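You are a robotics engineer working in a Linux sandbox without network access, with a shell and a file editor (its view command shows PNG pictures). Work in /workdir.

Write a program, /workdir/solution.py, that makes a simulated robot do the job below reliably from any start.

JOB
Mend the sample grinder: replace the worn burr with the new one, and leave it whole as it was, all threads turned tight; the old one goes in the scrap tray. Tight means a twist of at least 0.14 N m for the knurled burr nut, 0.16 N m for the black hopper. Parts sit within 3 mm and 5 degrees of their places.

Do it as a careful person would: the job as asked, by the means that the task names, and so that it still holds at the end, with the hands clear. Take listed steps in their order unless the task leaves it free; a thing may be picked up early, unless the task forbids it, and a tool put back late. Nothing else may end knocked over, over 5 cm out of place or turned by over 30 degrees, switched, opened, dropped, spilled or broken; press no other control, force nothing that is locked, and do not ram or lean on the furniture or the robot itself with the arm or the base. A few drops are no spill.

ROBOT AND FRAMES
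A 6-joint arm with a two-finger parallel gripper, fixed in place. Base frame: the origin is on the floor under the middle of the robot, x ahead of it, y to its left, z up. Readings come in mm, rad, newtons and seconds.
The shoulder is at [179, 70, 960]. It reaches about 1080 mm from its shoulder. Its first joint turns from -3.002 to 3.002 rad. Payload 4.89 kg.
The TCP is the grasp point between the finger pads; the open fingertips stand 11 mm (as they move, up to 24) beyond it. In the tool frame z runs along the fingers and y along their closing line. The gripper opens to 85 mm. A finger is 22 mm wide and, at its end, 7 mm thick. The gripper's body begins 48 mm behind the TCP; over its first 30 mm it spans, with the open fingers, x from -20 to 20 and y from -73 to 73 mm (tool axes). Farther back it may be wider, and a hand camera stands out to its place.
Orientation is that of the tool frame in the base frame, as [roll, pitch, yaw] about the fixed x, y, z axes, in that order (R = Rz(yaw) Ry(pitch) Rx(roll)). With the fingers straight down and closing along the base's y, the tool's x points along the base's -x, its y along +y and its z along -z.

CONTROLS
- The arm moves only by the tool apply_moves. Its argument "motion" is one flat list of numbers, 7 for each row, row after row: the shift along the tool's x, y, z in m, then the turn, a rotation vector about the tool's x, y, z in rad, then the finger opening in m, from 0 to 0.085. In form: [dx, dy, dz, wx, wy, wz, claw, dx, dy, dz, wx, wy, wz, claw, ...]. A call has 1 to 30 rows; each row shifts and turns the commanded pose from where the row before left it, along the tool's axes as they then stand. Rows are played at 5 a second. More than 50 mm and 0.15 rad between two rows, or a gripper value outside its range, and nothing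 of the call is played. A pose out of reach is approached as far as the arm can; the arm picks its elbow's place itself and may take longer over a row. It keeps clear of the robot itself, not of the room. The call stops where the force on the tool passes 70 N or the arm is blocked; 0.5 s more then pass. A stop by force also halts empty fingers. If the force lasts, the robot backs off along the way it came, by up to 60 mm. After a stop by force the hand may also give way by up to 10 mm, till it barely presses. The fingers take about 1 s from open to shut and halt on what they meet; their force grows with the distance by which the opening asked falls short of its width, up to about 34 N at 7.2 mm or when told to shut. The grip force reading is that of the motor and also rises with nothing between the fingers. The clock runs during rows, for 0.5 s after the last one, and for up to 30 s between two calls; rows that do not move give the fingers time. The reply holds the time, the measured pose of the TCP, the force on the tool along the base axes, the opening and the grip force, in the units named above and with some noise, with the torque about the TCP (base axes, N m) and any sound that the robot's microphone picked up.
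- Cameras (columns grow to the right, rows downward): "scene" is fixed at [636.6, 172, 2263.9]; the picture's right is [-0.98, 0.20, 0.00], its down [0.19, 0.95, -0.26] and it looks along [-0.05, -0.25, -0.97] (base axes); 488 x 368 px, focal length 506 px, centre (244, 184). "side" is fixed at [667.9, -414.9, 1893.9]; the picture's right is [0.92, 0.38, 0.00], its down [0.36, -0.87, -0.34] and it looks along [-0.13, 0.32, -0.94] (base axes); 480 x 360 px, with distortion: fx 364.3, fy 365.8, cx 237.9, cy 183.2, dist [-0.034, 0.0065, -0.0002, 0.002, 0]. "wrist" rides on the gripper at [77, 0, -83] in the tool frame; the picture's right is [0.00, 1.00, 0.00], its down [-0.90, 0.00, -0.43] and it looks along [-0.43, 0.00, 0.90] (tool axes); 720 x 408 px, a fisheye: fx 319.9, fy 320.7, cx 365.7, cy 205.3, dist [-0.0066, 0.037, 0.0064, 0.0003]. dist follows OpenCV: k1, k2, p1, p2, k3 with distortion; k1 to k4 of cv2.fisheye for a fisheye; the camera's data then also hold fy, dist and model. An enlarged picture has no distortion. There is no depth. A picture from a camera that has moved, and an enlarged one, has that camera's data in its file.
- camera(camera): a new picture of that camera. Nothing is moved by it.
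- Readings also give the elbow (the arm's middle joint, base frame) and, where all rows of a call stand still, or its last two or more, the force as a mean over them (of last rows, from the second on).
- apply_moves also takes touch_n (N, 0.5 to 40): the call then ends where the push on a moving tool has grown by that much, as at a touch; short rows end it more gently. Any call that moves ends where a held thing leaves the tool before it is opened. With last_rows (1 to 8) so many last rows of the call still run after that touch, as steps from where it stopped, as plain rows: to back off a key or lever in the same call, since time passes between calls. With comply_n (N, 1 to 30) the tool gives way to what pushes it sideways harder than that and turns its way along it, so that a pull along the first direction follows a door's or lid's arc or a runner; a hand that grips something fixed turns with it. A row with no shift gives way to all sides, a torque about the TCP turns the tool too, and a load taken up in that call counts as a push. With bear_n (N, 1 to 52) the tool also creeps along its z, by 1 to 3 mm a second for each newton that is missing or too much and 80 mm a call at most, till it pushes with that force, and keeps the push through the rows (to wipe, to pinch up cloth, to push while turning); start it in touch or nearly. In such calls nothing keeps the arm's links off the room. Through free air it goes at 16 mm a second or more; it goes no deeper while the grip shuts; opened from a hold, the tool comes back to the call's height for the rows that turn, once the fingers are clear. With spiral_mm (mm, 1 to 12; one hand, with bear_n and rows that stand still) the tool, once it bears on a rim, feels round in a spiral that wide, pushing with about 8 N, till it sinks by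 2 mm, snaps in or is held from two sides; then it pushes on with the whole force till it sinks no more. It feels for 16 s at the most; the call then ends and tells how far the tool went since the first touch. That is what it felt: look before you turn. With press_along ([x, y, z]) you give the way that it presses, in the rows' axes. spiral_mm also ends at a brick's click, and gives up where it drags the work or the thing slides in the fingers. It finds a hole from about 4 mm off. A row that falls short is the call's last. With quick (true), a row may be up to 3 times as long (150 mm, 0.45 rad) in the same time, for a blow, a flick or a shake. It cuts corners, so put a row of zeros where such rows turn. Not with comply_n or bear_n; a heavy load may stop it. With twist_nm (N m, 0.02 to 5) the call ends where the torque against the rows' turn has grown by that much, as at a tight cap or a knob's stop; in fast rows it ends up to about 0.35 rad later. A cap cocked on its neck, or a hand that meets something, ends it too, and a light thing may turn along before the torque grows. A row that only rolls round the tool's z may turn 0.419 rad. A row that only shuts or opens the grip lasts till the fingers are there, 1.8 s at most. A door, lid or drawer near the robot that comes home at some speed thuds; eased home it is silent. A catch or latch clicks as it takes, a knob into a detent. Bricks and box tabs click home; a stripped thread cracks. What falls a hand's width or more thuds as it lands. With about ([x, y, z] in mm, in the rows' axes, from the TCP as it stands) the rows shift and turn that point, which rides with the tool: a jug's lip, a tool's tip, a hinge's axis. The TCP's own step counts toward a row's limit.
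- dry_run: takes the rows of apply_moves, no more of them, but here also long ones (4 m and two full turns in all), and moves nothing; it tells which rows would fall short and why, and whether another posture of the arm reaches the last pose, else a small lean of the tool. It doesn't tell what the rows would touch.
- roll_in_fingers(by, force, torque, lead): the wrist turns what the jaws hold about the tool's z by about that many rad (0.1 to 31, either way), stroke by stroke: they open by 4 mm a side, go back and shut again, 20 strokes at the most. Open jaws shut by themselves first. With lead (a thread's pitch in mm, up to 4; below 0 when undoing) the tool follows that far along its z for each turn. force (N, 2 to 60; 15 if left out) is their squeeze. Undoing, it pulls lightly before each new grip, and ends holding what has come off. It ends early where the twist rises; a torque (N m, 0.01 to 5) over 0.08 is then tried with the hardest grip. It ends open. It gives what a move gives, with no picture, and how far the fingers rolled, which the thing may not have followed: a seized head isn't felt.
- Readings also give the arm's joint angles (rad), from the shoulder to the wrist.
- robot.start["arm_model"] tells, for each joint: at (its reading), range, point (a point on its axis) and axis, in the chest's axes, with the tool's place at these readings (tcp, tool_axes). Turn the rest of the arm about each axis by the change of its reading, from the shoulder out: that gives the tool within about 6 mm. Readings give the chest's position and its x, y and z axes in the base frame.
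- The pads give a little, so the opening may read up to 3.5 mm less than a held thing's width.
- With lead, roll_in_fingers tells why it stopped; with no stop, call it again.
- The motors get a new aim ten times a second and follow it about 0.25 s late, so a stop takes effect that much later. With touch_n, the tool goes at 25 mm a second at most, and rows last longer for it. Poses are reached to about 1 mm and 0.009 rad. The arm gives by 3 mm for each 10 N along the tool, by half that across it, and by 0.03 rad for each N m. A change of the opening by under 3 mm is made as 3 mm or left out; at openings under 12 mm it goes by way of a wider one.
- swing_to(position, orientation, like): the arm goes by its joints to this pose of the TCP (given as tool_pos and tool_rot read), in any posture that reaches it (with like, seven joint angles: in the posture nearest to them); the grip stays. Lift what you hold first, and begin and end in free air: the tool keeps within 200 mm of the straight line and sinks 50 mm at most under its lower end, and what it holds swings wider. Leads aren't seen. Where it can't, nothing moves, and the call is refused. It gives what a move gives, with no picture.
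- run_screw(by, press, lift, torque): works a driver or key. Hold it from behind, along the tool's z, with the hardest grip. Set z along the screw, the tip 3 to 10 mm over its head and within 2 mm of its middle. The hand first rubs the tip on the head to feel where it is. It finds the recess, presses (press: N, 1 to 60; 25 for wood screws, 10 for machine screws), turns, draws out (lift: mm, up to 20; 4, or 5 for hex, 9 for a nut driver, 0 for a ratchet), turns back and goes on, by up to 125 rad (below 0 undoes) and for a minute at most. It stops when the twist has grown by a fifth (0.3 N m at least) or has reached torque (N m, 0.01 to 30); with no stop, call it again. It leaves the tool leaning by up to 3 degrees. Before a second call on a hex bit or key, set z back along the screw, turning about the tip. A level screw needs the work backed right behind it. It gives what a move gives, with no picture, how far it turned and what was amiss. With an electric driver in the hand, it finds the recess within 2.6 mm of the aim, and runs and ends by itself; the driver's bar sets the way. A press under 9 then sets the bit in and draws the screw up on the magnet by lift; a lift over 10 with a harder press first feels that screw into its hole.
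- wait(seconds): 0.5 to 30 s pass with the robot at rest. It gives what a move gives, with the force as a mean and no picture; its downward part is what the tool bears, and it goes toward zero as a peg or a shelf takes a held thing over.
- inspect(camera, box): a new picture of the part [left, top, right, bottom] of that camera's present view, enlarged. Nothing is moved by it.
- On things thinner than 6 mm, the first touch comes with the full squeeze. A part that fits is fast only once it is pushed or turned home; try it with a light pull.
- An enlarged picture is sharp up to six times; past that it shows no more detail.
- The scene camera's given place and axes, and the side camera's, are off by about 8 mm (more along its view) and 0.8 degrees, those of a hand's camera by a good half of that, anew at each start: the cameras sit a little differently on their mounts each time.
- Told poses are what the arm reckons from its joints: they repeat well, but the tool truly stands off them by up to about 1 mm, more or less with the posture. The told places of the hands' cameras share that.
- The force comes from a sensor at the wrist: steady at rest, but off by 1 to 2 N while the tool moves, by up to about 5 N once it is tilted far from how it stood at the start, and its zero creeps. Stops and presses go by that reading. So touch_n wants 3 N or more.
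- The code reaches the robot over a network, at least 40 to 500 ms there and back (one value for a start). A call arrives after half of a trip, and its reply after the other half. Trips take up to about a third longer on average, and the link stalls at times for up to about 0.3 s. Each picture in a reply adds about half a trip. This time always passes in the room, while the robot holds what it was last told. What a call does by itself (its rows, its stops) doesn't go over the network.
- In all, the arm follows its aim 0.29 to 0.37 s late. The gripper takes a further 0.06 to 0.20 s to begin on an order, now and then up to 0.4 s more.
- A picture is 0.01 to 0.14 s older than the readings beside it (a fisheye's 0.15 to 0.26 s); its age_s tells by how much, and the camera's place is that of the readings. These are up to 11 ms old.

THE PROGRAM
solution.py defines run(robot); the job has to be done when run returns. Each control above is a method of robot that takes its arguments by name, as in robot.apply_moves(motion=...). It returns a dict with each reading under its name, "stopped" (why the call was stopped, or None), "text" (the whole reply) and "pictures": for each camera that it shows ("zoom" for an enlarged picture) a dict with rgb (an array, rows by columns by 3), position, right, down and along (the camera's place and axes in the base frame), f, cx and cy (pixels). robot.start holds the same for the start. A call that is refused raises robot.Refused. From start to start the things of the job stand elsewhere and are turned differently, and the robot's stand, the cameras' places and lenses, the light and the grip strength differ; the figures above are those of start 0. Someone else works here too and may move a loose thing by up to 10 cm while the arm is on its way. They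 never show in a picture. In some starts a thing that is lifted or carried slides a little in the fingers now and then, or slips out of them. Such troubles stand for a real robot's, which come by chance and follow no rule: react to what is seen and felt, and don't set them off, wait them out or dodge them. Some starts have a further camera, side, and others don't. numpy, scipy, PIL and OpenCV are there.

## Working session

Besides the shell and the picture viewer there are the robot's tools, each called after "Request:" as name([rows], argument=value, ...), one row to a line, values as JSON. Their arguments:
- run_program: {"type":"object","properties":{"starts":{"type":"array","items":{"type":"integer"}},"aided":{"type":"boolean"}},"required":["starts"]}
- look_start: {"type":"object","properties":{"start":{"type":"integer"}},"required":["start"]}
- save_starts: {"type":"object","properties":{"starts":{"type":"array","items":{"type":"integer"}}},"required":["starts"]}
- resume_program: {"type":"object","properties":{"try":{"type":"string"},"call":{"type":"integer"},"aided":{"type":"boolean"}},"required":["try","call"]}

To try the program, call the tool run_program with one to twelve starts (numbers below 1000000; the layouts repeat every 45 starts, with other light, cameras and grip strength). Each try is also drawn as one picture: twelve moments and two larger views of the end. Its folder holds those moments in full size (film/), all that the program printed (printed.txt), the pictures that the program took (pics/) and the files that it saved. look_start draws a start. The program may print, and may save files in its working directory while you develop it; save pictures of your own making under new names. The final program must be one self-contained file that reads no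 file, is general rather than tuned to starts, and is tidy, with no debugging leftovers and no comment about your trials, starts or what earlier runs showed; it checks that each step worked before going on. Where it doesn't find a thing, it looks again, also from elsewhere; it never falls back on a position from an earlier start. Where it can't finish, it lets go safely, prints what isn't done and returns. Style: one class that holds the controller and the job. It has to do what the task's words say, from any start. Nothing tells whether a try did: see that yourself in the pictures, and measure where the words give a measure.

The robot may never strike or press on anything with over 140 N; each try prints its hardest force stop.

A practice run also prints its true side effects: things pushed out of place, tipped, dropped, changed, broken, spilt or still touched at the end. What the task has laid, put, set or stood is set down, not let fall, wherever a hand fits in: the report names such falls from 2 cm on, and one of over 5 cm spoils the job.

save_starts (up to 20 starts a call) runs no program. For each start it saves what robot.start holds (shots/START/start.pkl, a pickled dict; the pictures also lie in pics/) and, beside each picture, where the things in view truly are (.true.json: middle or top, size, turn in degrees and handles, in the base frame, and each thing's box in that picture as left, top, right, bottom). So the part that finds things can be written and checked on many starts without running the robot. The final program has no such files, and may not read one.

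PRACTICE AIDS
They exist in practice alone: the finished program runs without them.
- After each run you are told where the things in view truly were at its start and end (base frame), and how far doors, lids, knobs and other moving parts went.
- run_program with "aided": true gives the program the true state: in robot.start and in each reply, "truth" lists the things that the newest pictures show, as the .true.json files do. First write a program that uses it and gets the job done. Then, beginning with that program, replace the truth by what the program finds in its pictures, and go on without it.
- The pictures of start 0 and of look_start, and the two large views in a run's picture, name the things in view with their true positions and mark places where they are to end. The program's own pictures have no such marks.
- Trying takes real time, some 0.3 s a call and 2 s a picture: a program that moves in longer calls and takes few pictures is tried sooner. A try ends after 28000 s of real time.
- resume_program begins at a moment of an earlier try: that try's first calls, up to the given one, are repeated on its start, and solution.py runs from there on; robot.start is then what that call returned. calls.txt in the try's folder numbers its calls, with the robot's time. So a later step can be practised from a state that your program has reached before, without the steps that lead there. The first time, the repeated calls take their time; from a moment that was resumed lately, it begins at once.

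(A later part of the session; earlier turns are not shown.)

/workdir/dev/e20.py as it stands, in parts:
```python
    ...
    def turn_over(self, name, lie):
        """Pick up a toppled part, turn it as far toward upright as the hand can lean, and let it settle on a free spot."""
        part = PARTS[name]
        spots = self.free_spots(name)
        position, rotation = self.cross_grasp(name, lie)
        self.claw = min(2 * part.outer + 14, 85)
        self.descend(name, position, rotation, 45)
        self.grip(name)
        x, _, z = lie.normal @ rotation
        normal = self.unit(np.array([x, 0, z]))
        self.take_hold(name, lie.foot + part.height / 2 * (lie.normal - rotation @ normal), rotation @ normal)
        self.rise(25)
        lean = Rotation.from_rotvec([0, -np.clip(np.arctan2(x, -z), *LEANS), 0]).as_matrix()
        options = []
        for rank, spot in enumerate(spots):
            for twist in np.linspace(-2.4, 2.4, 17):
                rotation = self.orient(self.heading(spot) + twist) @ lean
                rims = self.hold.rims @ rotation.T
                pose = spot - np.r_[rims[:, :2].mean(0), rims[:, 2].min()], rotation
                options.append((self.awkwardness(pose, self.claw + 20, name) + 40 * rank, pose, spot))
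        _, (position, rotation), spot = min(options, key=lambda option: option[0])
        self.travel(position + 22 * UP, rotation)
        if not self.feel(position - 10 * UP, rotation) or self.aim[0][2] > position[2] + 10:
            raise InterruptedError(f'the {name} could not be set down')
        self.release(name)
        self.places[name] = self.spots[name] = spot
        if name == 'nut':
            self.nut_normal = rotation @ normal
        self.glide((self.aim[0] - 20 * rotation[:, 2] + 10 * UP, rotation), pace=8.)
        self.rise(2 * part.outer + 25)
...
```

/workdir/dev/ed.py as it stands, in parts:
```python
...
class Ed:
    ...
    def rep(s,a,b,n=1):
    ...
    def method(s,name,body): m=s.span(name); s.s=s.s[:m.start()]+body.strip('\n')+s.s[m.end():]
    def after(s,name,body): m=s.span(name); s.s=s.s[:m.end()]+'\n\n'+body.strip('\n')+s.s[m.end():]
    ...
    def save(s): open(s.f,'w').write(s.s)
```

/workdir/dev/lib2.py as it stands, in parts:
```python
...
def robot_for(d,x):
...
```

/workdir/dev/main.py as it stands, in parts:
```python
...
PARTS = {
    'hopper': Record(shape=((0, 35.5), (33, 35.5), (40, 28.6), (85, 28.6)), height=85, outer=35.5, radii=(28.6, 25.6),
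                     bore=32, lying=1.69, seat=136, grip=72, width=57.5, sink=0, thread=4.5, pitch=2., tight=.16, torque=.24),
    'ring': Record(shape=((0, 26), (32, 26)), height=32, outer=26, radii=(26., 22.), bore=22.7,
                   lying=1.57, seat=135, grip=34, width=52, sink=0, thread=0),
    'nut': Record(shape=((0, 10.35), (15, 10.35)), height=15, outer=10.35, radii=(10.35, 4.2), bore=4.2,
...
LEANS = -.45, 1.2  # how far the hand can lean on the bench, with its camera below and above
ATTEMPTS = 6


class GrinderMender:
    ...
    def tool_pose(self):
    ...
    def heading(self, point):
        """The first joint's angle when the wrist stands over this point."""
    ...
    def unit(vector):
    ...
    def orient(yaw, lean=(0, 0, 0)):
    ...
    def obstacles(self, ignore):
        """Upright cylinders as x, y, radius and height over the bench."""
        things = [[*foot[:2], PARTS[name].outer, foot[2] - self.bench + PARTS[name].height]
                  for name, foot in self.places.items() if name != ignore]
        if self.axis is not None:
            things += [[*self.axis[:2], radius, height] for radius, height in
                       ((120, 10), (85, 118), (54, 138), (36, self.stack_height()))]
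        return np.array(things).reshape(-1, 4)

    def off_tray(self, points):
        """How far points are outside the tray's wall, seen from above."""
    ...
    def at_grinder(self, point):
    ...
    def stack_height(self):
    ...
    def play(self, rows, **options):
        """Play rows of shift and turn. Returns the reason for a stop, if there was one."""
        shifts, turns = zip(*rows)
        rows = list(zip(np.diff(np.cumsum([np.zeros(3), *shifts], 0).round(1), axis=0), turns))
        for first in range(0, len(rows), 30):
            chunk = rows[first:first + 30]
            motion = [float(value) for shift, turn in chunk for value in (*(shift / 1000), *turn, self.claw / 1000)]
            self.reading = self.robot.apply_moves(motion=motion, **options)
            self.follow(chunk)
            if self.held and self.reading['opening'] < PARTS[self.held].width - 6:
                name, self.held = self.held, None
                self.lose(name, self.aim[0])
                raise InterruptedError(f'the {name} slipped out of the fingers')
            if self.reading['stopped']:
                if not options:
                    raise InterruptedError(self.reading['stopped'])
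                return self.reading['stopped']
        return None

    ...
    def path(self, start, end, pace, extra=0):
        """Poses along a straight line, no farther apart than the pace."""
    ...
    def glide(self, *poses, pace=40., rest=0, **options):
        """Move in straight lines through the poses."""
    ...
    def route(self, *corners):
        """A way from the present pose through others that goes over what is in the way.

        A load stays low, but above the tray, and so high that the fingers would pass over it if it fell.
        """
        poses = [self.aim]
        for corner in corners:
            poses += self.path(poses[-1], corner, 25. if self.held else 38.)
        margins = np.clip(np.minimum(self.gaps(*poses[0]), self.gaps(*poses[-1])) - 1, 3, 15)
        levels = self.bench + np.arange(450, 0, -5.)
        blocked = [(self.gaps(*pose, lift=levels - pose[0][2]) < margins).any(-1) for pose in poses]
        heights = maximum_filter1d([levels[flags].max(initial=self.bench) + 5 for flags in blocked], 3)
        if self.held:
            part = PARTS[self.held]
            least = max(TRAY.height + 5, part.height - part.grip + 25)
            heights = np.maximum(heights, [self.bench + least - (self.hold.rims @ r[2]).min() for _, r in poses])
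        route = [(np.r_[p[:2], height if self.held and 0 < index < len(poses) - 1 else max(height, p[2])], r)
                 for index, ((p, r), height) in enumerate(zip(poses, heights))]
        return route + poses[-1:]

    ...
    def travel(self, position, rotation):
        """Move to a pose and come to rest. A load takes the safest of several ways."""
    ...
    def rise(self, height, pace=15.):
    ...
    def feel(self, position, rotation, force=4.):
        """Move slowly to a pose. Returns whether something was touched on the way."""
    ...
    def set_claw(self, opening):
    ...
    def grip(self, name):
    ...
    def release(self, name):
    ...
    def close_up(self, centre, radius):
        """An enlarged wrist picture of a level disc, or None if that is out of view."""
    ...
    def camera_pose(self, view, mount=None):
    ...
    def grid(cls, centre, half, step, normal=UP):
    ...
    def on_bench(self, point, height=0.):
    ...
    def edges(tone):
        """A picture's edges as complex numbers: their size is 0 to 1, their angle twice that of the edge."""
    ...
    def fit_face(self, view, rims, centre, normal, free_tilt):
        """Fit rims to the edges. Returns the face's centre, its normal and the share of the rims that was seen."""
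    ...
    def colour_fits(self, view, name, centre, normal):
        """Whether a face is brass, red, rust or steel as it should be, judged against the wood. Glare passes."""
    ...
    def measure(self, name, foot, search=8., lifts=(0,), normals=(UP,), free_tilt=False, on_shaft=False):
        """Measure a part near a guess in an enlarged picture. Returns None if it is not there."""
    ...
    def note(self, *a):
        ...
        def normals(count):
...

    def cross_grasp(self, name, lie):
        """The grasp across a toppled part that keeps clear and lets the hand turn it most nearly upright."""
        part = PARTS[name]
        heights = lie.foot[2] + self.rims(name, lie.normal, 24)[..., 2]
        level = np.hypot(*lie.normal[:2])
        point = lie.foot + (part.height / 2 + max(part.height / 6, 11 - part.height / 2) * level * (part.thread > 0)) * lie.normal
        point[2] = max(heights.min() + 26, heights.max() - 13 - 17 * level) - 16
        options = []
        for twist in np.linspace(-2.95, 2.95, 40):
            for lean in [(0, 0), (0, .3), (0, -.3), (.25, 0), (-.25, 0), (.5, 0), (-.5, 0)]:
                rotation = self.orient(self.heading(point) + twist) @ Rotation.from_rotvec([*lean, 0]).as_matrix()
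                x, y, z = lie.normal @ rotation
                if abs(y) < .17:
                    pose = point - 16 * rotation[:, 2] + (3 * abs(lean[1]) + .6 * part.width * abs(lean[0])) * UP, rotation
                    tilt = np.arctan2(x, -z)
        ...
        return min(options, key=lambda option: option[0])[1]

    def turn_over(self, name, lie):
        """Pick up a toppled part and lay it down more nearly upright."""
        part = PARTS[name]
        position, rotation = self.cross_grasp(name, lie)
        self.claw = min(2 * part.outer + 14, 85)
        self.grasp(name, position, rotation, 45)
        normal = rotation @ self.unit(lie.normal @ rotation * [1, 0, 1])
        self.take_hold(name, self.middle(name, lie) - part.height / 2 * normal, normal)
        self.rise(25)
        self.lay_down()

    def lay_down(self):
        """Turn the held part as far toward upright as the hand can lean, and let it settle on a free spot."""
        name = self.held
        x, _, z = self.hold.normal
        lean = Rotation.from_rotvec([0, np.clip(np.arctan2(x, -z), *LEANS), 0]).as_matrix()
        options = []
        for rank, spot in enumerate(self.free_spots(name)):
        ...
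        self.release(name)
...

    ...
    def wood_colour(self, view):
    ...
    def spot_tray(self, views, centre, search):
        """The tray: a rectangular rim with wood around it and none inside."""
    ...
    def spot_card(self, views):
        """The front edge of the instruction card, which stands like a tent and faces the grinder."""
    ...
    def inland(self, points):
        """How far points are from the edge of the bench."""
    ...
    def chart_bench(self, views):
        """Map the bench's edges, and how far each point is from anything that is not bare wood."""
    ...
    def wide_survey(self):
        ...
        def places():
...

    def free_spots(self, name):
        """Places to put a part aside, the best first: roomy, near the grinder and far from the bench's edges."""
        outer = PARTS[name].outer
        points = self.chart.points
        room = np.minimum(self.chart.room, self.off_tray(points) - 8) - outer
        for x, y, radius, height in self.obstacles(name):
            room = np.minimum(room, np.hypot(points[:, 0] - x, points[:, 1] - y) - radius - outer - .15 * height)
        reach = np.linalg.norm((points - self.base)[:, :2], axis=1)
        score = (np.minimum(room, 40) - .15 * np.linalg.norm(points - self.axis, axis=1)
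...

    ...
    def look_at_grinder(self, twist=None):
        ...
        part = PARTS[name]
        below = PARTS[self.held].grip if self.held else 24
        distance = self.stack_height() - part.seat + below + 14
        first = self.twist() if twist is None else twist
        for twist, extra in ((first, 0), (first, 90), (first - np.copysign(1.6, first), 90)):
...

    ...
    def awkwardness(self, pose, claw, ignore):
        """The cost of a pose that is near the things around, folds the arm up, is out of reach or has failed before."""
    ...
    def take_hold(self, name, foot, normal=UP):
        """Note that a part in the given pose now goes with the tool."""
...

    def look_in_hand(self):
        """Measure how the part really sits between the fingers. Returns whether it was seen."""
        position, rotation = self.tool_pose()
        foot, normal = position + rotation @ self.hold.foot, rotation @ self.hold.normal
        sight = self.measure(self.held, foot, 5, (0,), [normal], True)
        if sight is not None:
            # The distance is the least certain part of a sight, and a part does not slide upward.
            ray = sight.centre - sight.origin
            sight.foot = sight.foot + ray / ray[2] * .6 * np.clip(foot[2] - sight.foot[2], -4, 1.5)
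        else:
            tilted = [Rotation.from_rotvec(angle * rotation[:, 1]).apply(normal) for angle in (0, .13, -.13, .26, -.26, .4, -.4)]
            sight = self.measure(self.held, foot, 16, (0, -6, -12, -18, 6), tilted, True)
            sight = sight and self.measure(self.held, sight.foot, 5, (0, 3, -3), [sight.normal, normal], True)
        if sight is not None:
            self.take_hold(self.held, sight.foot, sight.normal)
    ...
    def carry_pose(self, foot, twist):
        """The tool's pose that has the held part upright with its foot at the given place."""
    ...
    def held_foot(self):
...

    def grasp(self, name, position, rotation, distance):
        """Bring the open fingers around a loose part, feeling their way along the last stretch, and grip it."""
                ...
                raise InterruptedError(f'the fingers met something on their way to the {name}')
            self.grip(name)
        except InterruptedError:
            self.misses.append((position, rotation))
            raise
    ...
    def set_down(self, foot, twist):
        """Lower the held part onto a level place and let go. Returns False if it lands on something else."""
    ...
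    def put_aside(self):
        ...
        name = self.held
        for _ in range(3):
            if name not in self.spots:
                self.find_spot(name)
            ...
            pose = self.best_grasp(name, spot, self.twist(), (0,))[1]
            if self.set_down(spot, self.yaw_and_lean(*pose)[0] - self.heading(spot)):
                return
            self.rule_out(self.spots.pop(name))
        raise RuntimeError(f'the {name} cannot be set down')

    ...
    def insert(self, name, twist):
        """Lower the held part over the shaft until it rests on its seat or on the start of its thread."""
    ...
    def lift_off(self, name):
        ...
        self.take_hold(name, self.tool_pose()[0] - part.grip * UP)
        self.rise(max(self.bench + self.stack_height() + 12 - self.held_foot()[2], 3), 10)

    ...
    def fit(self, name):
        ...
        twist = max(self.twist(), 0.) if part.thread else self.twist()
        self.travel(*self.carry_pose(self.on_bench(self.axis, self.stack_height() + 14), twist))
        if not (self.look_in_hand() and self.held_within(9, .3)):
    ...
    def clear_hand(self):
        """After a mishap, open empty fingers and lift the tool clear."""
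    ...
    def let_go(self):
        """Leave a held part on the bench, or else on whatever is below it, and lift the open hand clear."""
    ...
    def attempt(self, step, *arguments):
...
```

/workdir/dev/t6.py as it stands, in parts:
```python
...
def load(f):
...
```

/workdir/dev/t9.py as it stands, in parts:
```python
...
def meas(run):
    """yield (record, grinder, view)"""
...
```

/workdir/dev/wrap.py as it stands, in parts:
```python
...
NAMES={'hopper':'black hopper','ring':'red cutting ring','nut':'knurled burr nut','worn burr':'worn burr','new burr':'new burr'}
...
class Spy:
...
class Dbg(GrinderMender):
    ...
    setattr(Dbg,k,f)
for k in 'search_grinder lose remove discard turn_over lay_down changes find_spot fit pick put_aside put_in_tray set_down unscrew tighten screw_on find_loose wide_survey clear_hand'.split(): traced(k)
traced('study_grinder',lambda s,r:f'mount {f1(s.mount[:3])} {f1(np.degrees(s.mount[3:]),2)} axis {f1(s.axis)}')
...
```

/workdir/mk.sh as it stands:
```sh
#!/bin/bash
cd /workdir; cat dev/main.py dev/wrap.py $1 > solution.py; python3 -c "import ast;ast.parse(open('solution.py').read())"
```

View /workdir/m.png

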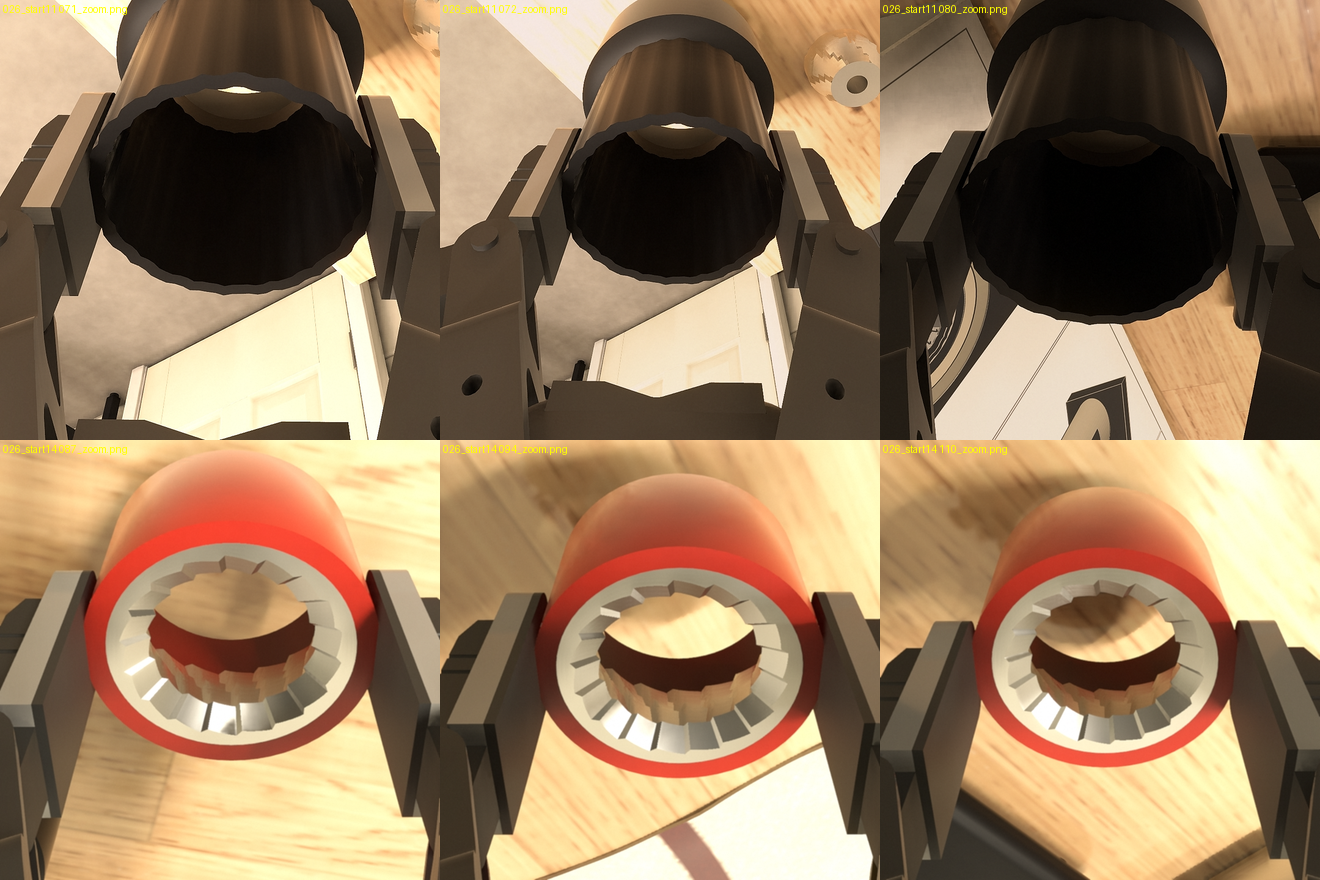

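```bash
cd /workdir && cp dev/main.py dev/main_v5b.py && cat > /tmp/p2.py <<'E'
import sys; sys.path.insert(0,'dev')
from ed import Ed
e=Ed()
e.method('measure','''    def measure(self, name, foot, search=8., lifts=(0,), normals=(UP,), free_tilt=False, on_shaft=False):
        """Measure a part near a guess in an enlarged picture. Returns None if it is not there.

        The lifts are other heights to try: straight up for a held part, else along the line of sight.
        """
        part = PARTS[name]
        radius = part.radii[0]
        radii = (radius,) if on_shaft else part.radii
        held = name == self.held
        guess = foot + part.height * normals[0]
        view = self.close_up(guess + held * np.mean(lifts) * UP, radius + max(search, 6) + 2 + held * np.ptp(lifts) / 3)
        if view is None:
            return None
        origin = self.camera_pose(view)[0]
        options = []
        for lift in lifts:
            middle = guess + lift * (UP if held else (origin - guess) / (origin - guess)[2])
            for normal in normals:
                points = self.grid(middle, radius + search + 2, .4 + .004 * radius, normal)
                score = self.roundness(view, radii, points) * (np.linalg.norm(points - middle, axis=-1) <= search)
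                options.append((score.max(), points[np.unravel_index(score.argmax(), score.shape)], normal))
        rims = [(rim, 0, held and rim == radius) for rim in radii]
        if held and name == 'nut':
            rims.append((radius, part.height, False))
        fits = [(roundness, *self.fit_face(view, rims, centre, normal, free_tilt))
                for roundness, centre, normal in sorted(options, key=lambda option: -option[0])[:5 if held else 1]]
        roundness, centre, normal, quality = max(fits, key=lambda fit: fit[3] + .5 * fit[0])
        self.note(name, roundness, quality, view, centre, normal)
        contrast = .8 if on_shaft else 1.
        if roundness < .45 * contrast or quality < .7 * contrast or not self.colour_fits(view, name, centre, normal):
            return None
        return Record(foot=centre - part.height * normal, normal=normal, centre=centre, view=view, origin=origin,
                      quality=quality)
''')
e.save()
E
python3 /tmp/p2.py; cat > dev/t27.py <<'E'
import sys; sys.path.insert(0,'dev')
from lib2 import *
from multiprocessing import Pool
from scipy.spatial.transform import Rotation as R
UP=main.UP
def one(d):
    out=[]
    try: M=pickle.load(open(d+'/meas.pkl','rb'))
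    except Exception: return out
    for x in M:
        if x['held']!=x['name'] or not x['truth'] or 'pose' not in x: continue
        g=robot_for(d,x)
        if g is None: continue
        P=main.PARTS[x['name']]; t=x['truth']; pos,rot=x['pose']
        foot=np.array(t['centre'])-P.height/2*UP
        rng=np.random.default_rng(x['n'])
        for slide in (0,rng.uniform(3,20)):
            f=foot+slide*UP+np.r_[rng.normal(0,.7,2),0]
            tilted=[R.from_rotvec(a*rot[:,1]).apply(UP) for a in (0,.12,-.12,.24,-.24,.36,-.36)]
            t0=time.process_time(); g.notes.clear()
            s=g.measure(x['name'],f,6,np.arange(4,-25,-2.),tilted,True)
            _,r,q,_,c,n=g.notes[-1]
            out.append((d[5:],x['n'],x['name'],slide,r,q,s is not None,c-P.height/2*n-t['centre'],np.degrees(np.arccos(n[2])),t['tilt'],x['q'],time.process_time()-t0))
    return out
import time
if __name__=='__main__':
    ds=sorted(sum([glob.glob(a) for a in sys.argv[1:]],[]))
    with Pool(2) as p: res=sum(p.map(one,ds),[])
    pickle.dump(res,open('/tmp/t27.pkl','wb'))
    for name in main.PARTS:
        rs=[r for r in res if r[2]==name]
        if not rs: continue
        e=np.array([r[7] for r in rs]); print(name,len(rs),'q pct',np.percentile([r[5] for r in rs],[0,5,25,50]).round(2),'r pct',np.percentile([r[4] for r in rs],[0,5,50]).round(2),'|err| 90%',np.percentile(abs(e),90,0).round(1),'cpu',round(np.mean([r[-1] for r in rs]),1))
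    for r in res:
        if r[5]<.85 or not r[6] or np.linalg.norm(r[7])>3.5 or abs(r[8]-r[9])>4: print(r[0],r[1],r[2],f'slide {r[3]:.0f} r {r[4]:.2f} q {r[5]:.2f} {r[6]} err {r[7].round(1)} tilt {r[8]:.0f}/{r[9]} oldq {r[10]:.2f}')
E
time python3 dev/t27.py 'runs/026_*' 'runs/020_*' 'runs/024_*'
```

```text
hopper 126 q pct [0.7  0.8  0.97 0.98] r pct [0.3  0.48 0.73] |err| 90% [1.  1.1 2.3] cpu 1.0
ring 112 q pct [0.97 0.97 0.98 0.99] r pct [0.78 0.78 0.89] |err| 90% [0.9 1.  1.1] cpu 0.9
nut 106 q pct [0.92 0.95 0.98 0.99] r pct [0.68 0.7  0.84] |err| 90% [1.  1.  1.2] cpu 0.5
worn burr 48 q pct [0.98 0.98 0.99 0.99] r pct [0.77 0.8  0.85] |err| 90% [0.8 1.  1.5] cpu 0.5
new burr 48 q pct [0.97 0.98 0.99 0.99] r pct [0.63 0.64 0.81] |err| 90% [1.4 0.9 1.1] cpu 0.5
024_start96 271 nut slide 0 r 0.82 q 1.00 True err [-0.6  0.1 -1.2] tilt 0/180 oldq 1.00
024_start96 271 nut slide 16 r 0.83 q 1.00 True err [-0.6  0.1 -1.2] tilt 0/180 oldq 1.00
024_start96 395 nut slide 0 r 0.83 q 0.98 True err [-0.1 -0.4 -0.4] tilt 0/180 oldq 0.98
024_start96 395 nut slide 4 r 0.84 q 0.98 True err [-0.1 -0.4 -0.4] tilt 0/180 oldq 0.98
024_start96 400 nut slide 0 r 0.76 q 0.99 True err [-0.3 -0.7 -0.6] tilt 0/180 oldq 0.99
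024_start96 400 nut slide 6 r 0.75 q 0.99 True err [-0.3 -0.7 -0.6] tilt 0/180 oldq 0.99
024_start96 546 hopper slide 0 r 0.47 q 0.80 True err [ -2.1  -0.6 -26.8] tilt 2/51 oldq 0.69
024_start96 546 hopper slide 16 r 0.30 q 0.70 False err [18.5 -3.9 17.7] tilt 17/51 oldq 0.69
024_start96 547 hopper slide 0 r 0.45 q 0.71 False err [ -0.2  -2.7 -20.3] tilt 5/51 oldq 0.54
024_start96 547 hopper slide 4 r 0.40 q 0.78 False err [  5.5  -4.4 -20.4] tilt 14/51 oldq 0.54
024_start96 549 hopper slide 0 r 0.49 q 0.80 True err [  5.3   1.6 -22.9] tilt 9/57 oldq 0.71
024_start96 549 hopper slide 4 r 0.47 q 0.72 True err [ -1.3   0.3 -14.8] tilt 6/57 oldq 0.71
024_start96 550 hopper slide 0 r 0.48 q 0.78 True err [  9.3   1.2 -25.3] tilt 11/57 oldq 0.67
024_start96 550 hopper slide 8 r 0.46 q 0.73 True err [ -0.5   0.  -15.4] tilt 6/57 oldq 0.67
real	2m58.350s
user	5m32.256s
sys	0m2.579s
```

```bash
cd /workdir && grep -v " m \|^.\{11\} > \(clear\|find_loose\|pick\|remove\)\|! \(pick\|find_loose\|remove\)" runs/024_start99/log.txt | sed -n '/< study/p;/< prepare/p;/DROP/,$p' | cut -c1-190 | head -50; ls runs/024_start99/film
```

```text
  26   46.6 < study_grinder mount (3.3 -1.8 1.0) (0.64 -0.10 0.38) axis (784.6 -339.3 910.1)
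  33   62.8 < prepare card ('(658.6 -513.3 910.1)', '(0.06 -1.00)', 2.01) true [664.0, -605.0, 1043.0] tray (602.1 -249.3 932.1) 1.16 true [602.0, -249.0, 914.0]
  61  125.2 DROP hopper from (-131 -114 100) to (-6 -97 34) tilt 97
  61  125.2 > lose hopper (654.1 -453.0 1010.0)
  61  125.2 ! set_down InterruptedError('the hopper slipped out of the fingers')
  61  125.2 ! put_aside InterruptedError('the hopper slipped out of the fingers')
  73  157.0    lie hopper score 0.25 c=(672.6 -436.8 952.2) n=(-0.96 -0.26 -0.12) tilt 97 err (-106.4 -0.8 8.2) truetilt 97 yaw -105.0
  73  157.0 > changes hopper
  99  218.9    lie hopper score 0.39 c=(806.4 -344.6 956.6) n=(0.00 0.00 -1.00) tilt 180 err (27.4 91.4 12.6) truetilt 97 yaw -105.0
 112  250.8    lie hopper score 0.56 c=(776.6 -433.6 944.1) n=(0.99 -0.09 -0.12) tilt 97 err (-2.4 2.4 0.1) truetilt 97 yaw -105.0
 112  250.8 > turn_over hopper
 118  285.9 ! turn_over InterruptedError('the fingers did not get hold of the hopper')
 133  314.4    lie hopper score 0.57 c=(774.3 -433.6 944.2) n=(0.99 0.00 -0.12) tilt 97 err (-1.7 1.4 0.2) truetilt 96 yaw -99.0
 133  314.4 > turn_over hopper
 138  353.1    ~ {'touch_n': 5.0} stopped in row 30: touch p (785.9 -443.1 972.0) F (0.8 -1.7 0.1) op 85.3
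 139  355.8 ! turn_over InterruptedError('the fingers did not get hold of the hopper')
 153  389.4    lie hopper score 0.55 c=(774.3 -429.0 944.2) n=(0.99 0.00 -0.12) tilt 97 err (-1.7 2.0 0.2) truetilt 96 yaw -97.0
 161  413.6    lie hopper score 0.55 c=(774.3 -426.7 944.2) n=(0.99 0.00 -0.12) tilt 97 err (-1.7 4.3 0.2) truetilt 96 yaw -97.0
 161  413.6 > turn_over hopper
 166  461.4    ~ {'touch_n': 5.0} stopped in row 25: touch p (784.8 -443.6 987.3) F (0.8 -0.6 0.5) op 85.3
 166  461.4 ! turn_over InterruptedError('the fingers met something on their way to the hopper')
 181  494.9    lie hopper score 0.55 c=(774.3 -426.7 944.1) n=(0.99 0.09 -0.12) tilt 97 err (-1.7 4.3 0.1) truetilt 96 yaw -97.0
 181  494.9 > turn_over hopper
 185  525.9    ~ {'touch_n': 5.0} stopped in row 25: touch p (784.7 -443.7 988.7) F (0.9 -1.4 0.1) op 85.3
 185  525.9 ! turn_over InterruptedError('the fingers met something on their way to the hopper')
 200  555.9    lie hopper score 0.55 c=(774.3 -426.7 944.1) n=(0.99 0.09 -0.12) tilt 97 err (-1.7 4.3 0.1) truetilt 96 yaw -97.0
 208  579.8    lie hopper score 0.55 c=(774.3 -426.7 944.1) n=(0.99 0.09 -0.12) tilt 97 err (-1.7 4.3 0.1) truetilt 96 yaw -97.0
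 208  579.8 > turn_over hopper
 212  612.1    ~ {'touch_n': 5.0} stopped in row 24: touch p (785.2 -443.8 988.8) F (1.2 -1.3 0.6) op 85.3
 212  612.1 ! turn_over InterruptedError('the fingers met something on their way to the hopper')
00_0s.png
01_17s.png
02_45s.png
03_82s.png
04_105s.png
05_138s.png
06_182s.png
07_231s.png
08_292s.png
09_399s.png
10_520s.png
11_617s.png
```

```bash
cd /workdir && cat > /tmp/p3.py <<'E'
import sys; sys.path.insert(0,'dev')
from ed import Ed
e=Ed()
e.rep("""        contrast = .8 if on_shaft else 1.
        if roundness < .45 * contrast or quality < .7 * contrast or not self.colour_fits(view, name, centre, normal):
            return None
        return Record(foot=centre - part.height * normal, normal=normal, centre=centre, view=view, origin=origin,
                      quality=quality)
""","""        clear = roundness > .36 and quality > .56 if on_shaft else roundness > .45 and quality > (.86 if held else .7)
        if not (clear and self.colour_fits(view, name, centre, normal)):
            return None
        return Record(foot=centre - part.height * normal, normal=normal, centre=centre, view=view, origin=origin)
""")
e.method('look_in_hand','''    def look_in_hand(self):
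        """Measure how the part really sits between the fingers, slid or tilted. Returns whether it was seen."""
        position, rotation = self.tool_pose()
        foot, normal = position + rotation @ self.hold.foot, rotation @ self.hold.normal
        tilted = [Rotation.from_rotvec(angle * rotation[:, 1]).apply(normal) for angle in (0, .12, -.12, .24, -.24, .36, -.36)]
        sight = self.measure(self.held, foot, 6, range(6, -SLIDE - 2, -2), tilted, True)
        if sight is None:
            return False
        sight = self.measure(self.held, sight.foot, 4, (0,), [sight.normal], True) or sight
        # The distance is the least certain part of a sight, so a small change of height is hardly a slide.
        ray, sunk = sight.centre - sight.origin, foot[2] - sight.foot[2]
        self.take_hold(self.held, sight.foot + (abs(sunk) < 2) * .6 * sunk * ray / ray[2], sight.normal)
        return True
''')
e.rep("ATTEMPTS = 6\n","SLIDE = 24  # room that is kept under a load, since it may slide down in the fingers\nATTEMPTS = 6\n")
e.rep("- 1, 3, 15)","- 1, 3, SLIDE if self.held else 15)")
e.rep("self.stack_height() + 12 - self.held_foot()[2], 3), 10)","self.stack_height() + SLIDE - self.held_foot()[2], 3), 10)")
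e.rep("self.on_bench(self.axis, self.stack_height() + 14), twist))","self.on_bench(self.axis, self.stack_height() + SLIDE), twist))")
e.rep("""        below = PARTS[self.held].grip if self.held else 24
        distance = self.stack_height() - part.seat + below + 14
""","""        distance = self.headroom() - part.seat
""")
e.rep("""        below = PARTS[self.held].grip if self.held else 24
        self.rise(max(self.bench + self.stack_height() + below + 15 - self.aim[0][2], 5))
""","""        self.rise(max(self.bench + self.headroom() - self.aim[0][2], 5))
""")
e.after('stack_height','''    def headroom(self):
        """How high over the bench the TCP must be for the fingers and their load to pass over the grinder."""
        return self.stack_height() + (self.hold.foot[2] + SLIDE if self.held else 38)
''')
e.rep("self.reading['opening'] < PARTS[self.held].width - 6:","self.reading['opening'] < self.claw + 3:")
e.method('grip','''    def grip(self, name, width=None):
        width = width or PARTS[name].width
        self.set_claw(width - 9)
        if not width - 4 < self.reading['opening'] < 2 * PARTS[name].outer + 4:
            raise InterruptedError(f'the fingers did not get hold of the {name}')
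''')
e.rep("def grasp(self, name, position, rotation, distance):","def grasp(self, name, position, rotation, distance, width=None):")
e.rep("""            self.grip(name)
        except InterruptedError:
            self.misses""","""            self.grip(name, width)
        except InterruptedError:
            self.misses""")
e.method('cross_grasp','''    def toppled_grasp(self, name, lie):
        """The grasp on a toppled part that keeps clear and lets the hand turn it most nearly upright.

        A small part that lies against something is taken by its ends, just to get it into the open.
        """
        part = PARTS[name]
        heights = lie.foot[2] + self.rims(name, lie.normal, 24)[..., 2]
        level = np.hypot(*lie.normal[:2])
        waist = self.middle(name, lie) + max(part.height / 6, 11 - part.height / 2) * level * (part.thread > 0) * lie.normal
        grasps = []
        for twist in np.linspace(-2.95, 2.95, 40):
            for lean in [(0, 0), (0, .3), (0, -.3), (.25, 0), (-.25, 0), (.5, 0), (-.5, 0)]:
                rotation = self.orient(self.heading(waist) + twist) @ Rotation.from_rotvec([*lean, 0]).as_matrix()
                x, y, z = lie.normal @ rotation
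                tilt = np.arctan2(x, -z)
                if abs(y) < .17:
                    point, depth, width, claw = waist, 13 + 17 * level, part.width, min(2 * part.outer + 14, 85)
                    cost = 3000 * abs(tilt - np.clip(tilt, *LEANS)) + 20000 * y ** 2
                elif abs(y) > .92 and part.height < 60:
                    point, depth, width, claw = self.middle(name, lie), 6, part.height, part.height + 22
                    cost = 4000 + 20000 * x ** 2 + 3000 * z ** 2
                else:
                    continue
                height = max(heights.min() + 26, heights.max() - depth) + 3 * abs(lean[1]) + .6 * width * abs(lean[0])
                pose = np.r_[point[:2], height - 16] - 16 * rotation[:, 2], rotation
                cost += 600 * abs(lean[0]) + 300 * abs(lean[1]) + self.awkwardness(pose, claw, name)
                grasps.append(Record(cost=cost, pose=pose, width=width, claw=claw))
        return min(grasps, key=lambda grasp: grasp.cost)

    def shove(self, name, lie):
        """Push a toppled part along its own axis toward the roomier side, with shut fingers."""
        part = PARTS[name]
        middle = self.on_bench(self.middle(name, lie), part.outer + 20)
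        options = []
        for way in self.unit(lie.normal * [[1, 1, 0], [-1, -1, 0]]):
            goal = self.on_bench(middle + 90 * way)
            cramped = (max(part.outer - self.room(name, np.array([goal]))[0], 0) + max(90 - self.inland(goal), 0)) ** 2
            for twist in np.linspace(-2.8, 2.8, 15):
                for lean in (0, .3, -.3):
                    rotation = self.orient(self.heading(middle) + twist) @ Rotation.from_rotvec([0, lean, 0]).as_matrix()
                    poses = [(middle + (run - part.height / 2) * way + 16 * (-UP - rotation[:, 2]), rotation) for run in (-28, 25, 78)]
                    options.append((3 * cramped + sum(self.awkwardness(pose, 0, name) for pose in poses), poses))
        start, _, end = min(options, key=lambda option: option[0])[1]
        self.claw = 0.
        self.travel(start[0] - (2 * part.outer + 20) * start[1][:, 2], start[1])
        if not self.feel(*start, 5.):
            self.feel(*end, 8.)
            self.places[name] = self.on_bench(middle + self.aim[0] - start[0])
        self.glide((self.aim[0] - (2 * part.outer + 20) * start[1][:, 2], start[1]), pace=15.)
''')
e.method('turn_over','''    def turn_over(self, name, lie):
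        """Pick up a toppled part and lay it down more nearly upright; or shove it, where grasps have failed."""
        middle = self.middle(name, lie)
        others = [miss for miss in self.misses if np.linalg.norm((miss[0] - middle)[:2]) > 40]
        if len(self.misses) - len(others) >= 2 and abs(lie.normal[2]) < .5 and not self.at_grinder(middle):
            self.misses = others
            return self.shove(name, lie)
        grasp = self.toppled_grasp(name, lie)
        position, rotation = grasp.pose
        self.claw = grasp.claw
        self.grasp(name, position, rotation, 45, grasp.width)
        normal = lie.normal @ rotation
        normal = rotation @ self.unit(normal * [1, abs(normal[1]) > .5, 1])
        self.take_hold(name, middle - PARTS[name].height / 2 * normal, normal)
        self.rise(25)
        return self.lay_down()
''')
e.rep("""        x, _, z = self.hold.normal
        lean = Rotation.from_rotvec([0, np.clip(np.arctan2(x, -z), *LEANS), 0]).as_matrix()
""","""        x, y, z = self.hold.normal
        lean = Rotation.from_rotvec([0, np.clip(np.arctan2(x, -z), *LEANS) * (abs(y) < .5), 0]).as_matrix()
""")
e.rep('''    def free_spots(self, name):
        """Places to put a part aside, the best first: roomy, near the grinder and far from the bench's edges."""
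        outer = PARTS[name].outer
        points = self.chart.points
        room = np.minimum(self.chart.room, self.off_tray(points) - 8) - outer
        for x, y, radius, height in self.obstacles(name):
            room = np.minimum(room, np.hypot(points[:, 0] - x, points[:, 1] - y) - radius - outer - .15 * height)
''','''    def room(self, name, points):
        """How far a part at each point would be from the tray, the grinder and the other parts."""
        room = self.off_tray(points) - 8
        for x, y, radius, height in self.obstacles(name):
            room = np.minimum(room, np.hypot(points[..., 0] - x, points[..., 1] - y) - radius - .15 * height)
        return room - PARTS[name].outer

    def free_spots(self, name):
        """Places to put a part aside, the best first: roomy, near the grinder and far from the bench's edges."""
        points = self.chart.points
        room = np.minimum(self.chart.room - PARTS[name].outer, self.room(name, points))
''')
e.rep("max(part.outer - self.room(name, np.array([goal]))[0], 0)","max(30 - self.room(name, goal), 0)")
e.method('set_down','''    def set_down(self, foot, twist, slack=7):
        """Lower the held part onto a level place and let go. Returns False if it lands on something else."""
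        name = self.held
        self.travel(*self.carry_pose(foot + SLIDE * UP, twist))
        self.look_in_hand()
        touched = self.feel(*self.carry_pose(foot - 8 * UP, twist))
        if self.held_foot()[2] > foot[2] + slack:
            self.look_in_hand()
        landed = self.held_foot()
        if not touched or landed[2] > foot[2] + slack:
            self.rise(35)
            return False
        self.release(name)
        self.places[name] = np.r_[landed[:2], foot[2]]
        self.rise(PARTS[name].height - PARTS[name].grip + 40, 25)
        return True
''')
e.rep("""        for _ in range(3):
            if name not in self.spots:""","""        for slack in (7, 15, 40):
            if name not in self.spots:""")
e.rep("- self.heading(spot)):\n                return","- self.heading(spot), slack):\n                return")
e.rep("raise RuntimeError(f'the {name} cannot be set down')","raise InterruptedError(f'the {name} could not be set down')")
e.save()
E
python3 /tmp/p3.py && sed -i 's/turn_over lay_down/turn_over shove lay_down/' dev/wrap.py && grep -n "cross_grasp" -r dev/main.py dev/wrap.py; ./mk.sh; awk 'length>130' dev/main.py
```

```text
        return np.sum(lengths * (falls ** 2 + 600) * np.exp(-self.inland(middles) / 120) * (1 + 3 * (self.off_tray(middles) < 25)))
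            feet = np.vstack([self.grid(foot + floor * UP, search, step) for floor in floors]) - part.height / 2 * normal * [1, 1, 0]
                scores.append(cv2.remap(score, flatten(feet + part.height / 2 * normal).astype(np.float32), None, cv2.INTER_LINEAR))
                    poses = [(middle + (run - part.height / 2) * way + 16 * (-UP - rotation[:, 2]), rotation) for run in (-28, 25, 78)]
            unlike = np.linalg.norm([np.maximum(paleness, 0) / .27, (red - yellow) / .25, np.minimum(bright + .7, 0) / .45], axis=0)
```

```bash
cd /workdir && ls dev; head -30 dev/x3.py dev/x4.py | cut -c1-240; grep -n "< prepare\|< study\|> set_down" runs/026_start66/log.txt runs/025_start21/log.txt runs/021_start63/log.txt | cut -c1-170; grep -n DROP runs/021_start63/log.txt
```

```text
c1.py
e1.py
e2.py
e20.py
e3.py
e4.py
e5.py
e6.py
e7.py
ed.py
lib.py
lib2.py
main.py
main_v1.py
main_v2.py
main_v3.py
main_v4.py
main_v5.py
main_v5b.py
t1.py
t10.py
t11.py
t12.py
t13.py
t14.py
t15.py
t16.py
t2.py
t20.py
t21.py
t22.py
t23.py
t24.py
t25.py
t26.py
t27.py
t3.py
t4.py
t5.py
t6.py
t7.py
t8.py
t9.py
tq.sh
vis.py
wrap.py
x1.py
x2.py
x3.py
x4.py
x5.py
x6.py
==> dev/x3.py <==

def run(robot):
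    spy=Spy(robot); d=Dbg(spy); T=spy.truth
    d.prepare()
    key={658:0,671:1,741:2,700:3,630:4,650:5,579:6,749:7,597:8,646:9,464:10,536:11}[round(T['sample grinder']['centre'][0])]
    todo=[('hopper',),('ring',),('new burr',),('nut',)][key%4]
    def flip(name,lie): return Record(foot=lie.foot+PARTS[name].height*lie.normal,normal=-lie.normal)
    def see(name):
        d.claw=85.; d.robot.camera(camera='scene'); lie=d.examine(name,np.array(T[NAMES[name]]['centre'])); t=T[NAMES[name]]
        print(name,'true tilt',t['tilt'],'moved',f1(np.array(t['centre'])-d.places[name],0),'found',lie and (f1(lie.normal,2),round(float(lie.score),2),f1(lie.foot+PARTS[name].height/2*lie.normal-t['centre'])))
        d.places[name]=d.on_bench(t['centre'])
        return lie
    for name in ('new burr','hopper','ring','nut'):
        if name!='new burr': d.attempt(d.remove,name)
        if name in todo:
            try:
                d.turn_over(name,flip(name,Record(foot=d.places[name],normal=UP)))
                lie=see(name)
                if lie.normal@d.last_normal>0: lie=flip(name,lie)
                else: print('sign wrong')
                d.turn_over(name,lie); lie=see(name)
                if name=='nut': d.nut_normal=-UP
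                print('look_for',d.look_for(name,d.places[name],0.))
                if lie.normal[2]>0: lie=flip(name,lie)
                d.turn_over(name,lie); lie=see(name)
                d.find_loose(name); lie=see(name)
            except Exception as e: print('ERR',repr(e))
            d.clear_hand(); return
def _rel(s,name):
    if s.held: s.last_normal=-s.tool_pose()[1]@s.hold.normal

==> dev/x4.py <==

def run(robot):
    spy=Spy(robot); d=Dbg.__new__(Dbg); d.robot=spy; d.reading=robot.start; d.aim=d.tool_pose(); d.claw=11.4; d.held=None; d.base=np.array([60,0,960.])
    def show(k):
        spy.inspect(camera='wrist',box=[266,200,466,400]); spy.camera(camera='wrist'); t=spy.truth.get(NAMES['nut'])
        print(k,f1(d.tool_pose()[0]),f1(d.tool_pose()[1][:,2],2),d.reading['opening'],d.reading['contact_force'],t)
    show('leaned')
    R=d.aim[1]
    d.play([(-2.5*UP@R,np.zeros(3))]*13,touch_n=4.); show('touch')
    d.set_claw(37); show('open')
    d.play([((-20*R[:,2]+10*UP)@R/3,np.zeros(3))]*3); show('back')
runs/026_start66/log.txt:12:  26   41.4 < study_grinder mount (1.5 0.5 8.0) (0.10 0.29 -0.29) axis (473.6 -351.1 909.8)
runs/026_start66/log.txt:15:  33   57.6 < prepare card ('(629.6 -447.1 909.8)', '(0.02 -1.00)', 1.81) true [628.0, -545.0, 1043.0] tray (766.1 -323.6 931.8) 1.05 true [76
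runs/026_start66/log.txt:31:  61  111.5 > set_down (653.6 -279.1 909.8) (2.8)
runs/026_start66/log.txt:43:  74  140.9 > set_down (641.6 -399.1 909.8) (-0.4)
runs/026_start66/log.txt:63: 119  237.2 > set_down (569.6 -207.1 909.8) (0.4)
runs/026_start66/log.txt:76: 132  265.6 > set_down (768.6 -323.6 913.8) (-0.6)
runs/025_start21/log.txt:12:  26   51.7 < study_grinder mount (0.3 -3.2 2.0) (-0.37 -0.22 0.11) axis (474.3 -350.8 910.3)
runs/025_start21/log.txt:15:  33   68.4 < prepare card ('(630.3 -446.8 910.3)', '(0.02 -1.00)', 1.86) true None tray (766.8 -320.8 932.3) 1.07 true None
runs/025_start21/log.txt:27:  53  123.9 > set_down (654.3 -266.8 910.3) (2.8)
runs/025_start21/log.txt:49:  76  180.0 > set_down (642.3 -398.8 910.3) (-0.4)
runs/025_start21/log.txt:69: 121  295.4 > set_down (570.3 -206.8 910.3) (0.4)
runs/025_start21/log.txt:82: 134  329.1 > set_down (769.3 -323.3 914.3) (0.9)
runs/021_start63/log.txt:12:  26   45.1 < study_grinder mount (-5.1 -0.2 -2.7) (-0.39 0.17 0.14) axis (658.2 -272.7 910.5)
runs/021_start63/log.txt:15:  33   61.0 < prepare card ('(658.2 -422.7 910.5)', '(-0.06 -1.00)', 1.96) true [653.0, -518.0, 1043.0] tray (810.7 -250.2 932.5) 1.11 true [8
runs/021_start63/log.txt:27:  53  111.4 > set_down (514.2 -140.7 910.5) (2.0)
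runs/021_start63/log.txt:39:  66  142.0 > set_down (766.2 -116.7 910.5) (0.0)
runs/021_start63/log.txt:59: 111  250.1 > set_down (766.2 -392.7 910.5) (-1.2)
runs/021_start63/log.txt:72: 125  283.6 > set_down (810.7 -247.7 914.5) (-2.1)
89: 150  330.9 DROP new burr from (142 0 136) to (172 -13 18) tilt 110
```

```bash
cd /workdir && cat > dev/x8.py <<'E'

CASES={66:((1.5,.5,8,.10,.29,-.29),(473.6,-351.1,909.8),'ring',{'new burr':143,'nut':167}),
 21:((.3,-3.2,2,-.37,-.22,.11),(474.3,-350.8,910.3),'new burr',{}),
 63:((-5.1,-.2,-2.7,-.39,.17,.14),(658.2,-272.7,910.5),'new burr',{}),
 99:((3.3,-1.8,1,.64,-.10,.38),(784.6,-339.3,910.1),'hopper',{'worn burr':143,'nut':167,'ring':135})}
def run(robot):
    spy=Spy(robot); T=spy.truth
    first=spy.camera(camera='wrist'); spy.start={**first,**robot.start,'pictures':first['pictures'],'arm_model':ARM}
    spy.camera(camera='scene'); d=Dbg(spy)
    g=np.array(T['sample grinder']['centre'])
    key=min(CASES,key=lambda k:np.linalg.norm(np.array(CASES[k][1][:2])-g[:2])+(k==66 and T[NAMES['ring']]['tilt']<45)*9+(k==21 and T[NAMES['ring']]['tilt']>45)*9)
    m,a,name,d.stack=CASES[key]; d.mount=np.r_[m[:3],np.radians(m[3:])]; d.axis=np.array(a); d.bench=a[2]
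    d.clear_hand(); views=d.wide_survey(); d.first_views=views
    d.wood=np.median([d.wood_colour(v) for v in views],0); d.card=d.spot_card(views); d.tray=d.spot_tray(views,d.axis,420); d.chart_bench(views)
    for k,n in NAMES.items():
        if k not in d.stack and n in T: d.places[k]=d.on_bench(np.array(T[n]['centre']))
    d.fallen.add(name); print(key,name,T[NAMES[name]]['centre'],T[NAMES[name]]['tilt'])
    try: d.attempt(d.find_loose,name)
    except Exception as e: print('ERR',repr(e))
    print('now',T[NAMES[name]]['centre'],T[NAMES[name]]['tilt']); d.let_go()
E
python3 - <<'E' >> dev/x8.py
import pickle,glob
s=pickle.load(open(sorted(glob.glob('/workdir/shots/*/start.pkl'))[0],'rb'))
import numpy as np
def conv(x):
    if isinstance(x,dict): return {k:conv(v) for k,v in x.items()}
    if isinstance(x,np.ndarray): return x.tolist()
    return x
print('ARM=',repr(conv(s['arm_model'])))
E
tail -n 1 dev/x8.py | cut -c1-300; ./mk.sh dev/x8.py; sed -n '150,153p' runs/021_start63/calls.txt
```

```text
ARM= {'at': [-1.03655, -0.35064, 0.0, 1.48964, 1.14075, 1.568, -1.03446], 'range': [[-2.96706, 2.96706], [-1.65806, 1.95477], [0.0, 0.0], [0.03491, 2.86234], [-1.15192, 4.76475], [-2.96706, 2.96706], [-3.05433, 3.05433]], 'point': [[60.0, 0.0, 0.0], [178.8, 70.3, 0.0], [178.8, 70.3, 0.0], [-8.3, 129
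150 331.4 s camera
151 333.4 s apply_moves
152 335.4 s apply_moves
153 338.5 s apply_moves
```

Request:
resume_program(try="026_start66", call=269, aided=true)

```text
start 66: the program ran to its end; ended at 681 s after 69 calls; force stops 0; side effects: none; picture: runs/027_start66/film.png
truly, at the start (base frame, mm): sample grinder middle [485.0, -331.0, 999.0], turned 152.0 degrees; new burr middle [569.0, -132.0, 922.0], turned 39.0 degrees; red cutting ring middle [474.0, -351.0, 1061.0], turned 152.0 degrees; knurled burr nut middle [474.0, -351.0, 1084.0], turned 152.0 degrees; black hopper middle [474.0, -351.0, 1088.0], turned 152.0 degrees; worn burr middle [474.0, -351.0, 1065.0], turned 152.0 degrees; scrap top [768.0, -323.0, 914.0], turned 68.0 degrees
truly, at the end (base frame, mm): sample grinder middle [484.0, -331.0, 999.0], turned 152.0 degrees; new burr middle [474.0, -351.0, 1065.0], turned 14.0 degrees; red cutting ring middle [515.0, -171.0, 926.0], turned -166.0 degrees; knurled burr nut middle [474.0, -351.0, 1084.0], turned 75.0 degrees; black hopper middle [653.0, -278.0, 952.0], turned 40.0 degrees; worn burr middle [769.0, -324.0, 926.0], turned 138.0 degrees; scrap top [769.0, -323.0, 914.0], turned 68.0 degrees; scrap tray middle [769.0, -323.0, 921.0], turned 68.0 degrees; grinder leaflet middle [628.0, -545.0, 1043.0], turned 180.0 degrees
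truly, parts that move: top sink unit drawer slides from 0 (shut) to 475 (open) mm: 0 at the start, 0 to 0 on the way, 0 at the end; second sink unit drawer slides from 0 (shut) to 475 (open) mm: 0 at the start, 0 to 0 on the way, 0 at the end
66 ring [686.0, -329.0, 936.0] 90
now [515.0, -171.0, 926.0] 0
```

```bash
cd /workdir && cut -c1-170 runs/027_start66/log.txt
```

```text
   2  491.6 > clear_hand
   4  494.1 > wide_survey
  12  511.2    . tray (1.020)
  12  511.2 > find_loose ring
  15  519.8    m ring r=0.64 q=0.75 c=(653.1 -279.5 942.8) n=(0.0 0.0) err(-32.9 49.5 -9.2) truetilt 90 (0.06 0.08)False
  16  519.8    m ring r=0.49 q=0.73 c=(645.2 -284.0 943.0) n=(0.0 0.0) err(-40.8 45.0 -9.0) truetilt 90 (0.03 -0.04)False
  24  537.2    lie ring score 0.57 c=(686.0 -327.7 935.8) n=(0.87 0.50 0.00) tilt 90 err (0.0 1.3 -0.2) truetilt 90 yaw 121.0
  24  537.2 > turn_over ring
  29  565.6 > lay_down
  32  579.9    ~ {'touch_n': 4.0} stopped in row 11: touch p (641.7 -399.0 960.5) F (0.5 0.0 0.8) op 31.7
  38  591.0    m ring r=0.53 q=0.71 c=(651.1 -278.0 941.4) n=(0.0 0.0) err(31.1 111.0 -10.6) truetilt 90 (0.01 0.01)False
  46  608.2    lie ring score 0.73 c=(620.0 -388.9 935.7) n=(0.42 0.91 0.00) tilt 90 err (-0.0 0.1 -0.3) truetilt 90 yaw 154.0
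  46  608.2 > turn_over ring
  51  633.5 > lay_down
  53  642.9    ~ {'touch_n': 4.0} stopped in row 13: touch p (536.1 -167.7 939.8) F (1.5 1.8 0.2) op 52.0
  59  651.7    m ring r=0.97 q=1.00 c=(514.1 -170.9 941.7) n=(0.0 0.0) err(-0.9 0.1 -0.3) truetilt 0 (0.76 -0.16)True
  67  669.0    lie ring score 1.05 c=(514.0 -170.9 925.8) n=(0.00 0.00 1.00) tilt 0 err (-1.0 0.1 -0.2) truetilt 0 yaw -166.0
  67  669.0 > clear_hand
```

Request:
resume_program(try="025_start21", call=243, aided=true)

```text
start 21: the program ran to its end; ended at 1279 s after 173 calls; force stops 0; side effects: none; picture: runs/028_start21/film.png
truly, at the start (base frame, mm): sample grinder middle [485.0, -331.0, 999.0], turned 152.0 degrees; new burr middle [569.0, -132.0, 922.0], turned 39.0 degrees; red cutting ring middle [474.0, -351.0, 1061.0], turned 152.0 degrees; knurled burr nut middle [474.0, -351.0, 1084.0], turned 152.0 degrees; black hopper middle [474.0, -351.0, 1088.0], turned 152.0 degrees; worn burr middle [474.0, -351.0, 1065.0], turned 152.0 degrees; scrap top [768.0, -323.0, 914.0], turned 68.0 degrees
truly, at the end (base frame, mm): sample grinder middle [485.0, -331.0, 999.0], turned 152.0 degrees; new burr middle [451.0, -171.0, 922.0], turned -54.0 degrees; red cutting ring middle [642.0, -399.0, 926.0], turned 142.0 degrees; knurled burr nut middle [569.0, -207.0, 917.0], turned 82.0 degrees; black hopper middle [658.0, -268.0, 952.0], turned 40.0 degrees; worn burr middle [770.0, -323.0, 926.0], turned -136.0 degrees; scrap top [768.0, -323.0, 914.0], turned 68.0 degrees; grinder leaflet middle [628.0, -545.0, 1043.0], turned 180.0 degrees; scrap tray middle [768.0, -323.0, 921.0], turned 68.0 degrees
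truly, parts that move: top sink unit drawer slides from 0 (shut) to 475 (open) mm: 0 at the start, 0 to 0 on the way, 0 at the end; second sink unit drawer slides from 0 (shut) to 475 (open) mm: 0 at the start, 0 to 0 on the way, 0 at the end
21 new burr [622.0, -228.0, 924.0] 110
now [451.0, -171.0, 922.0] 0
```

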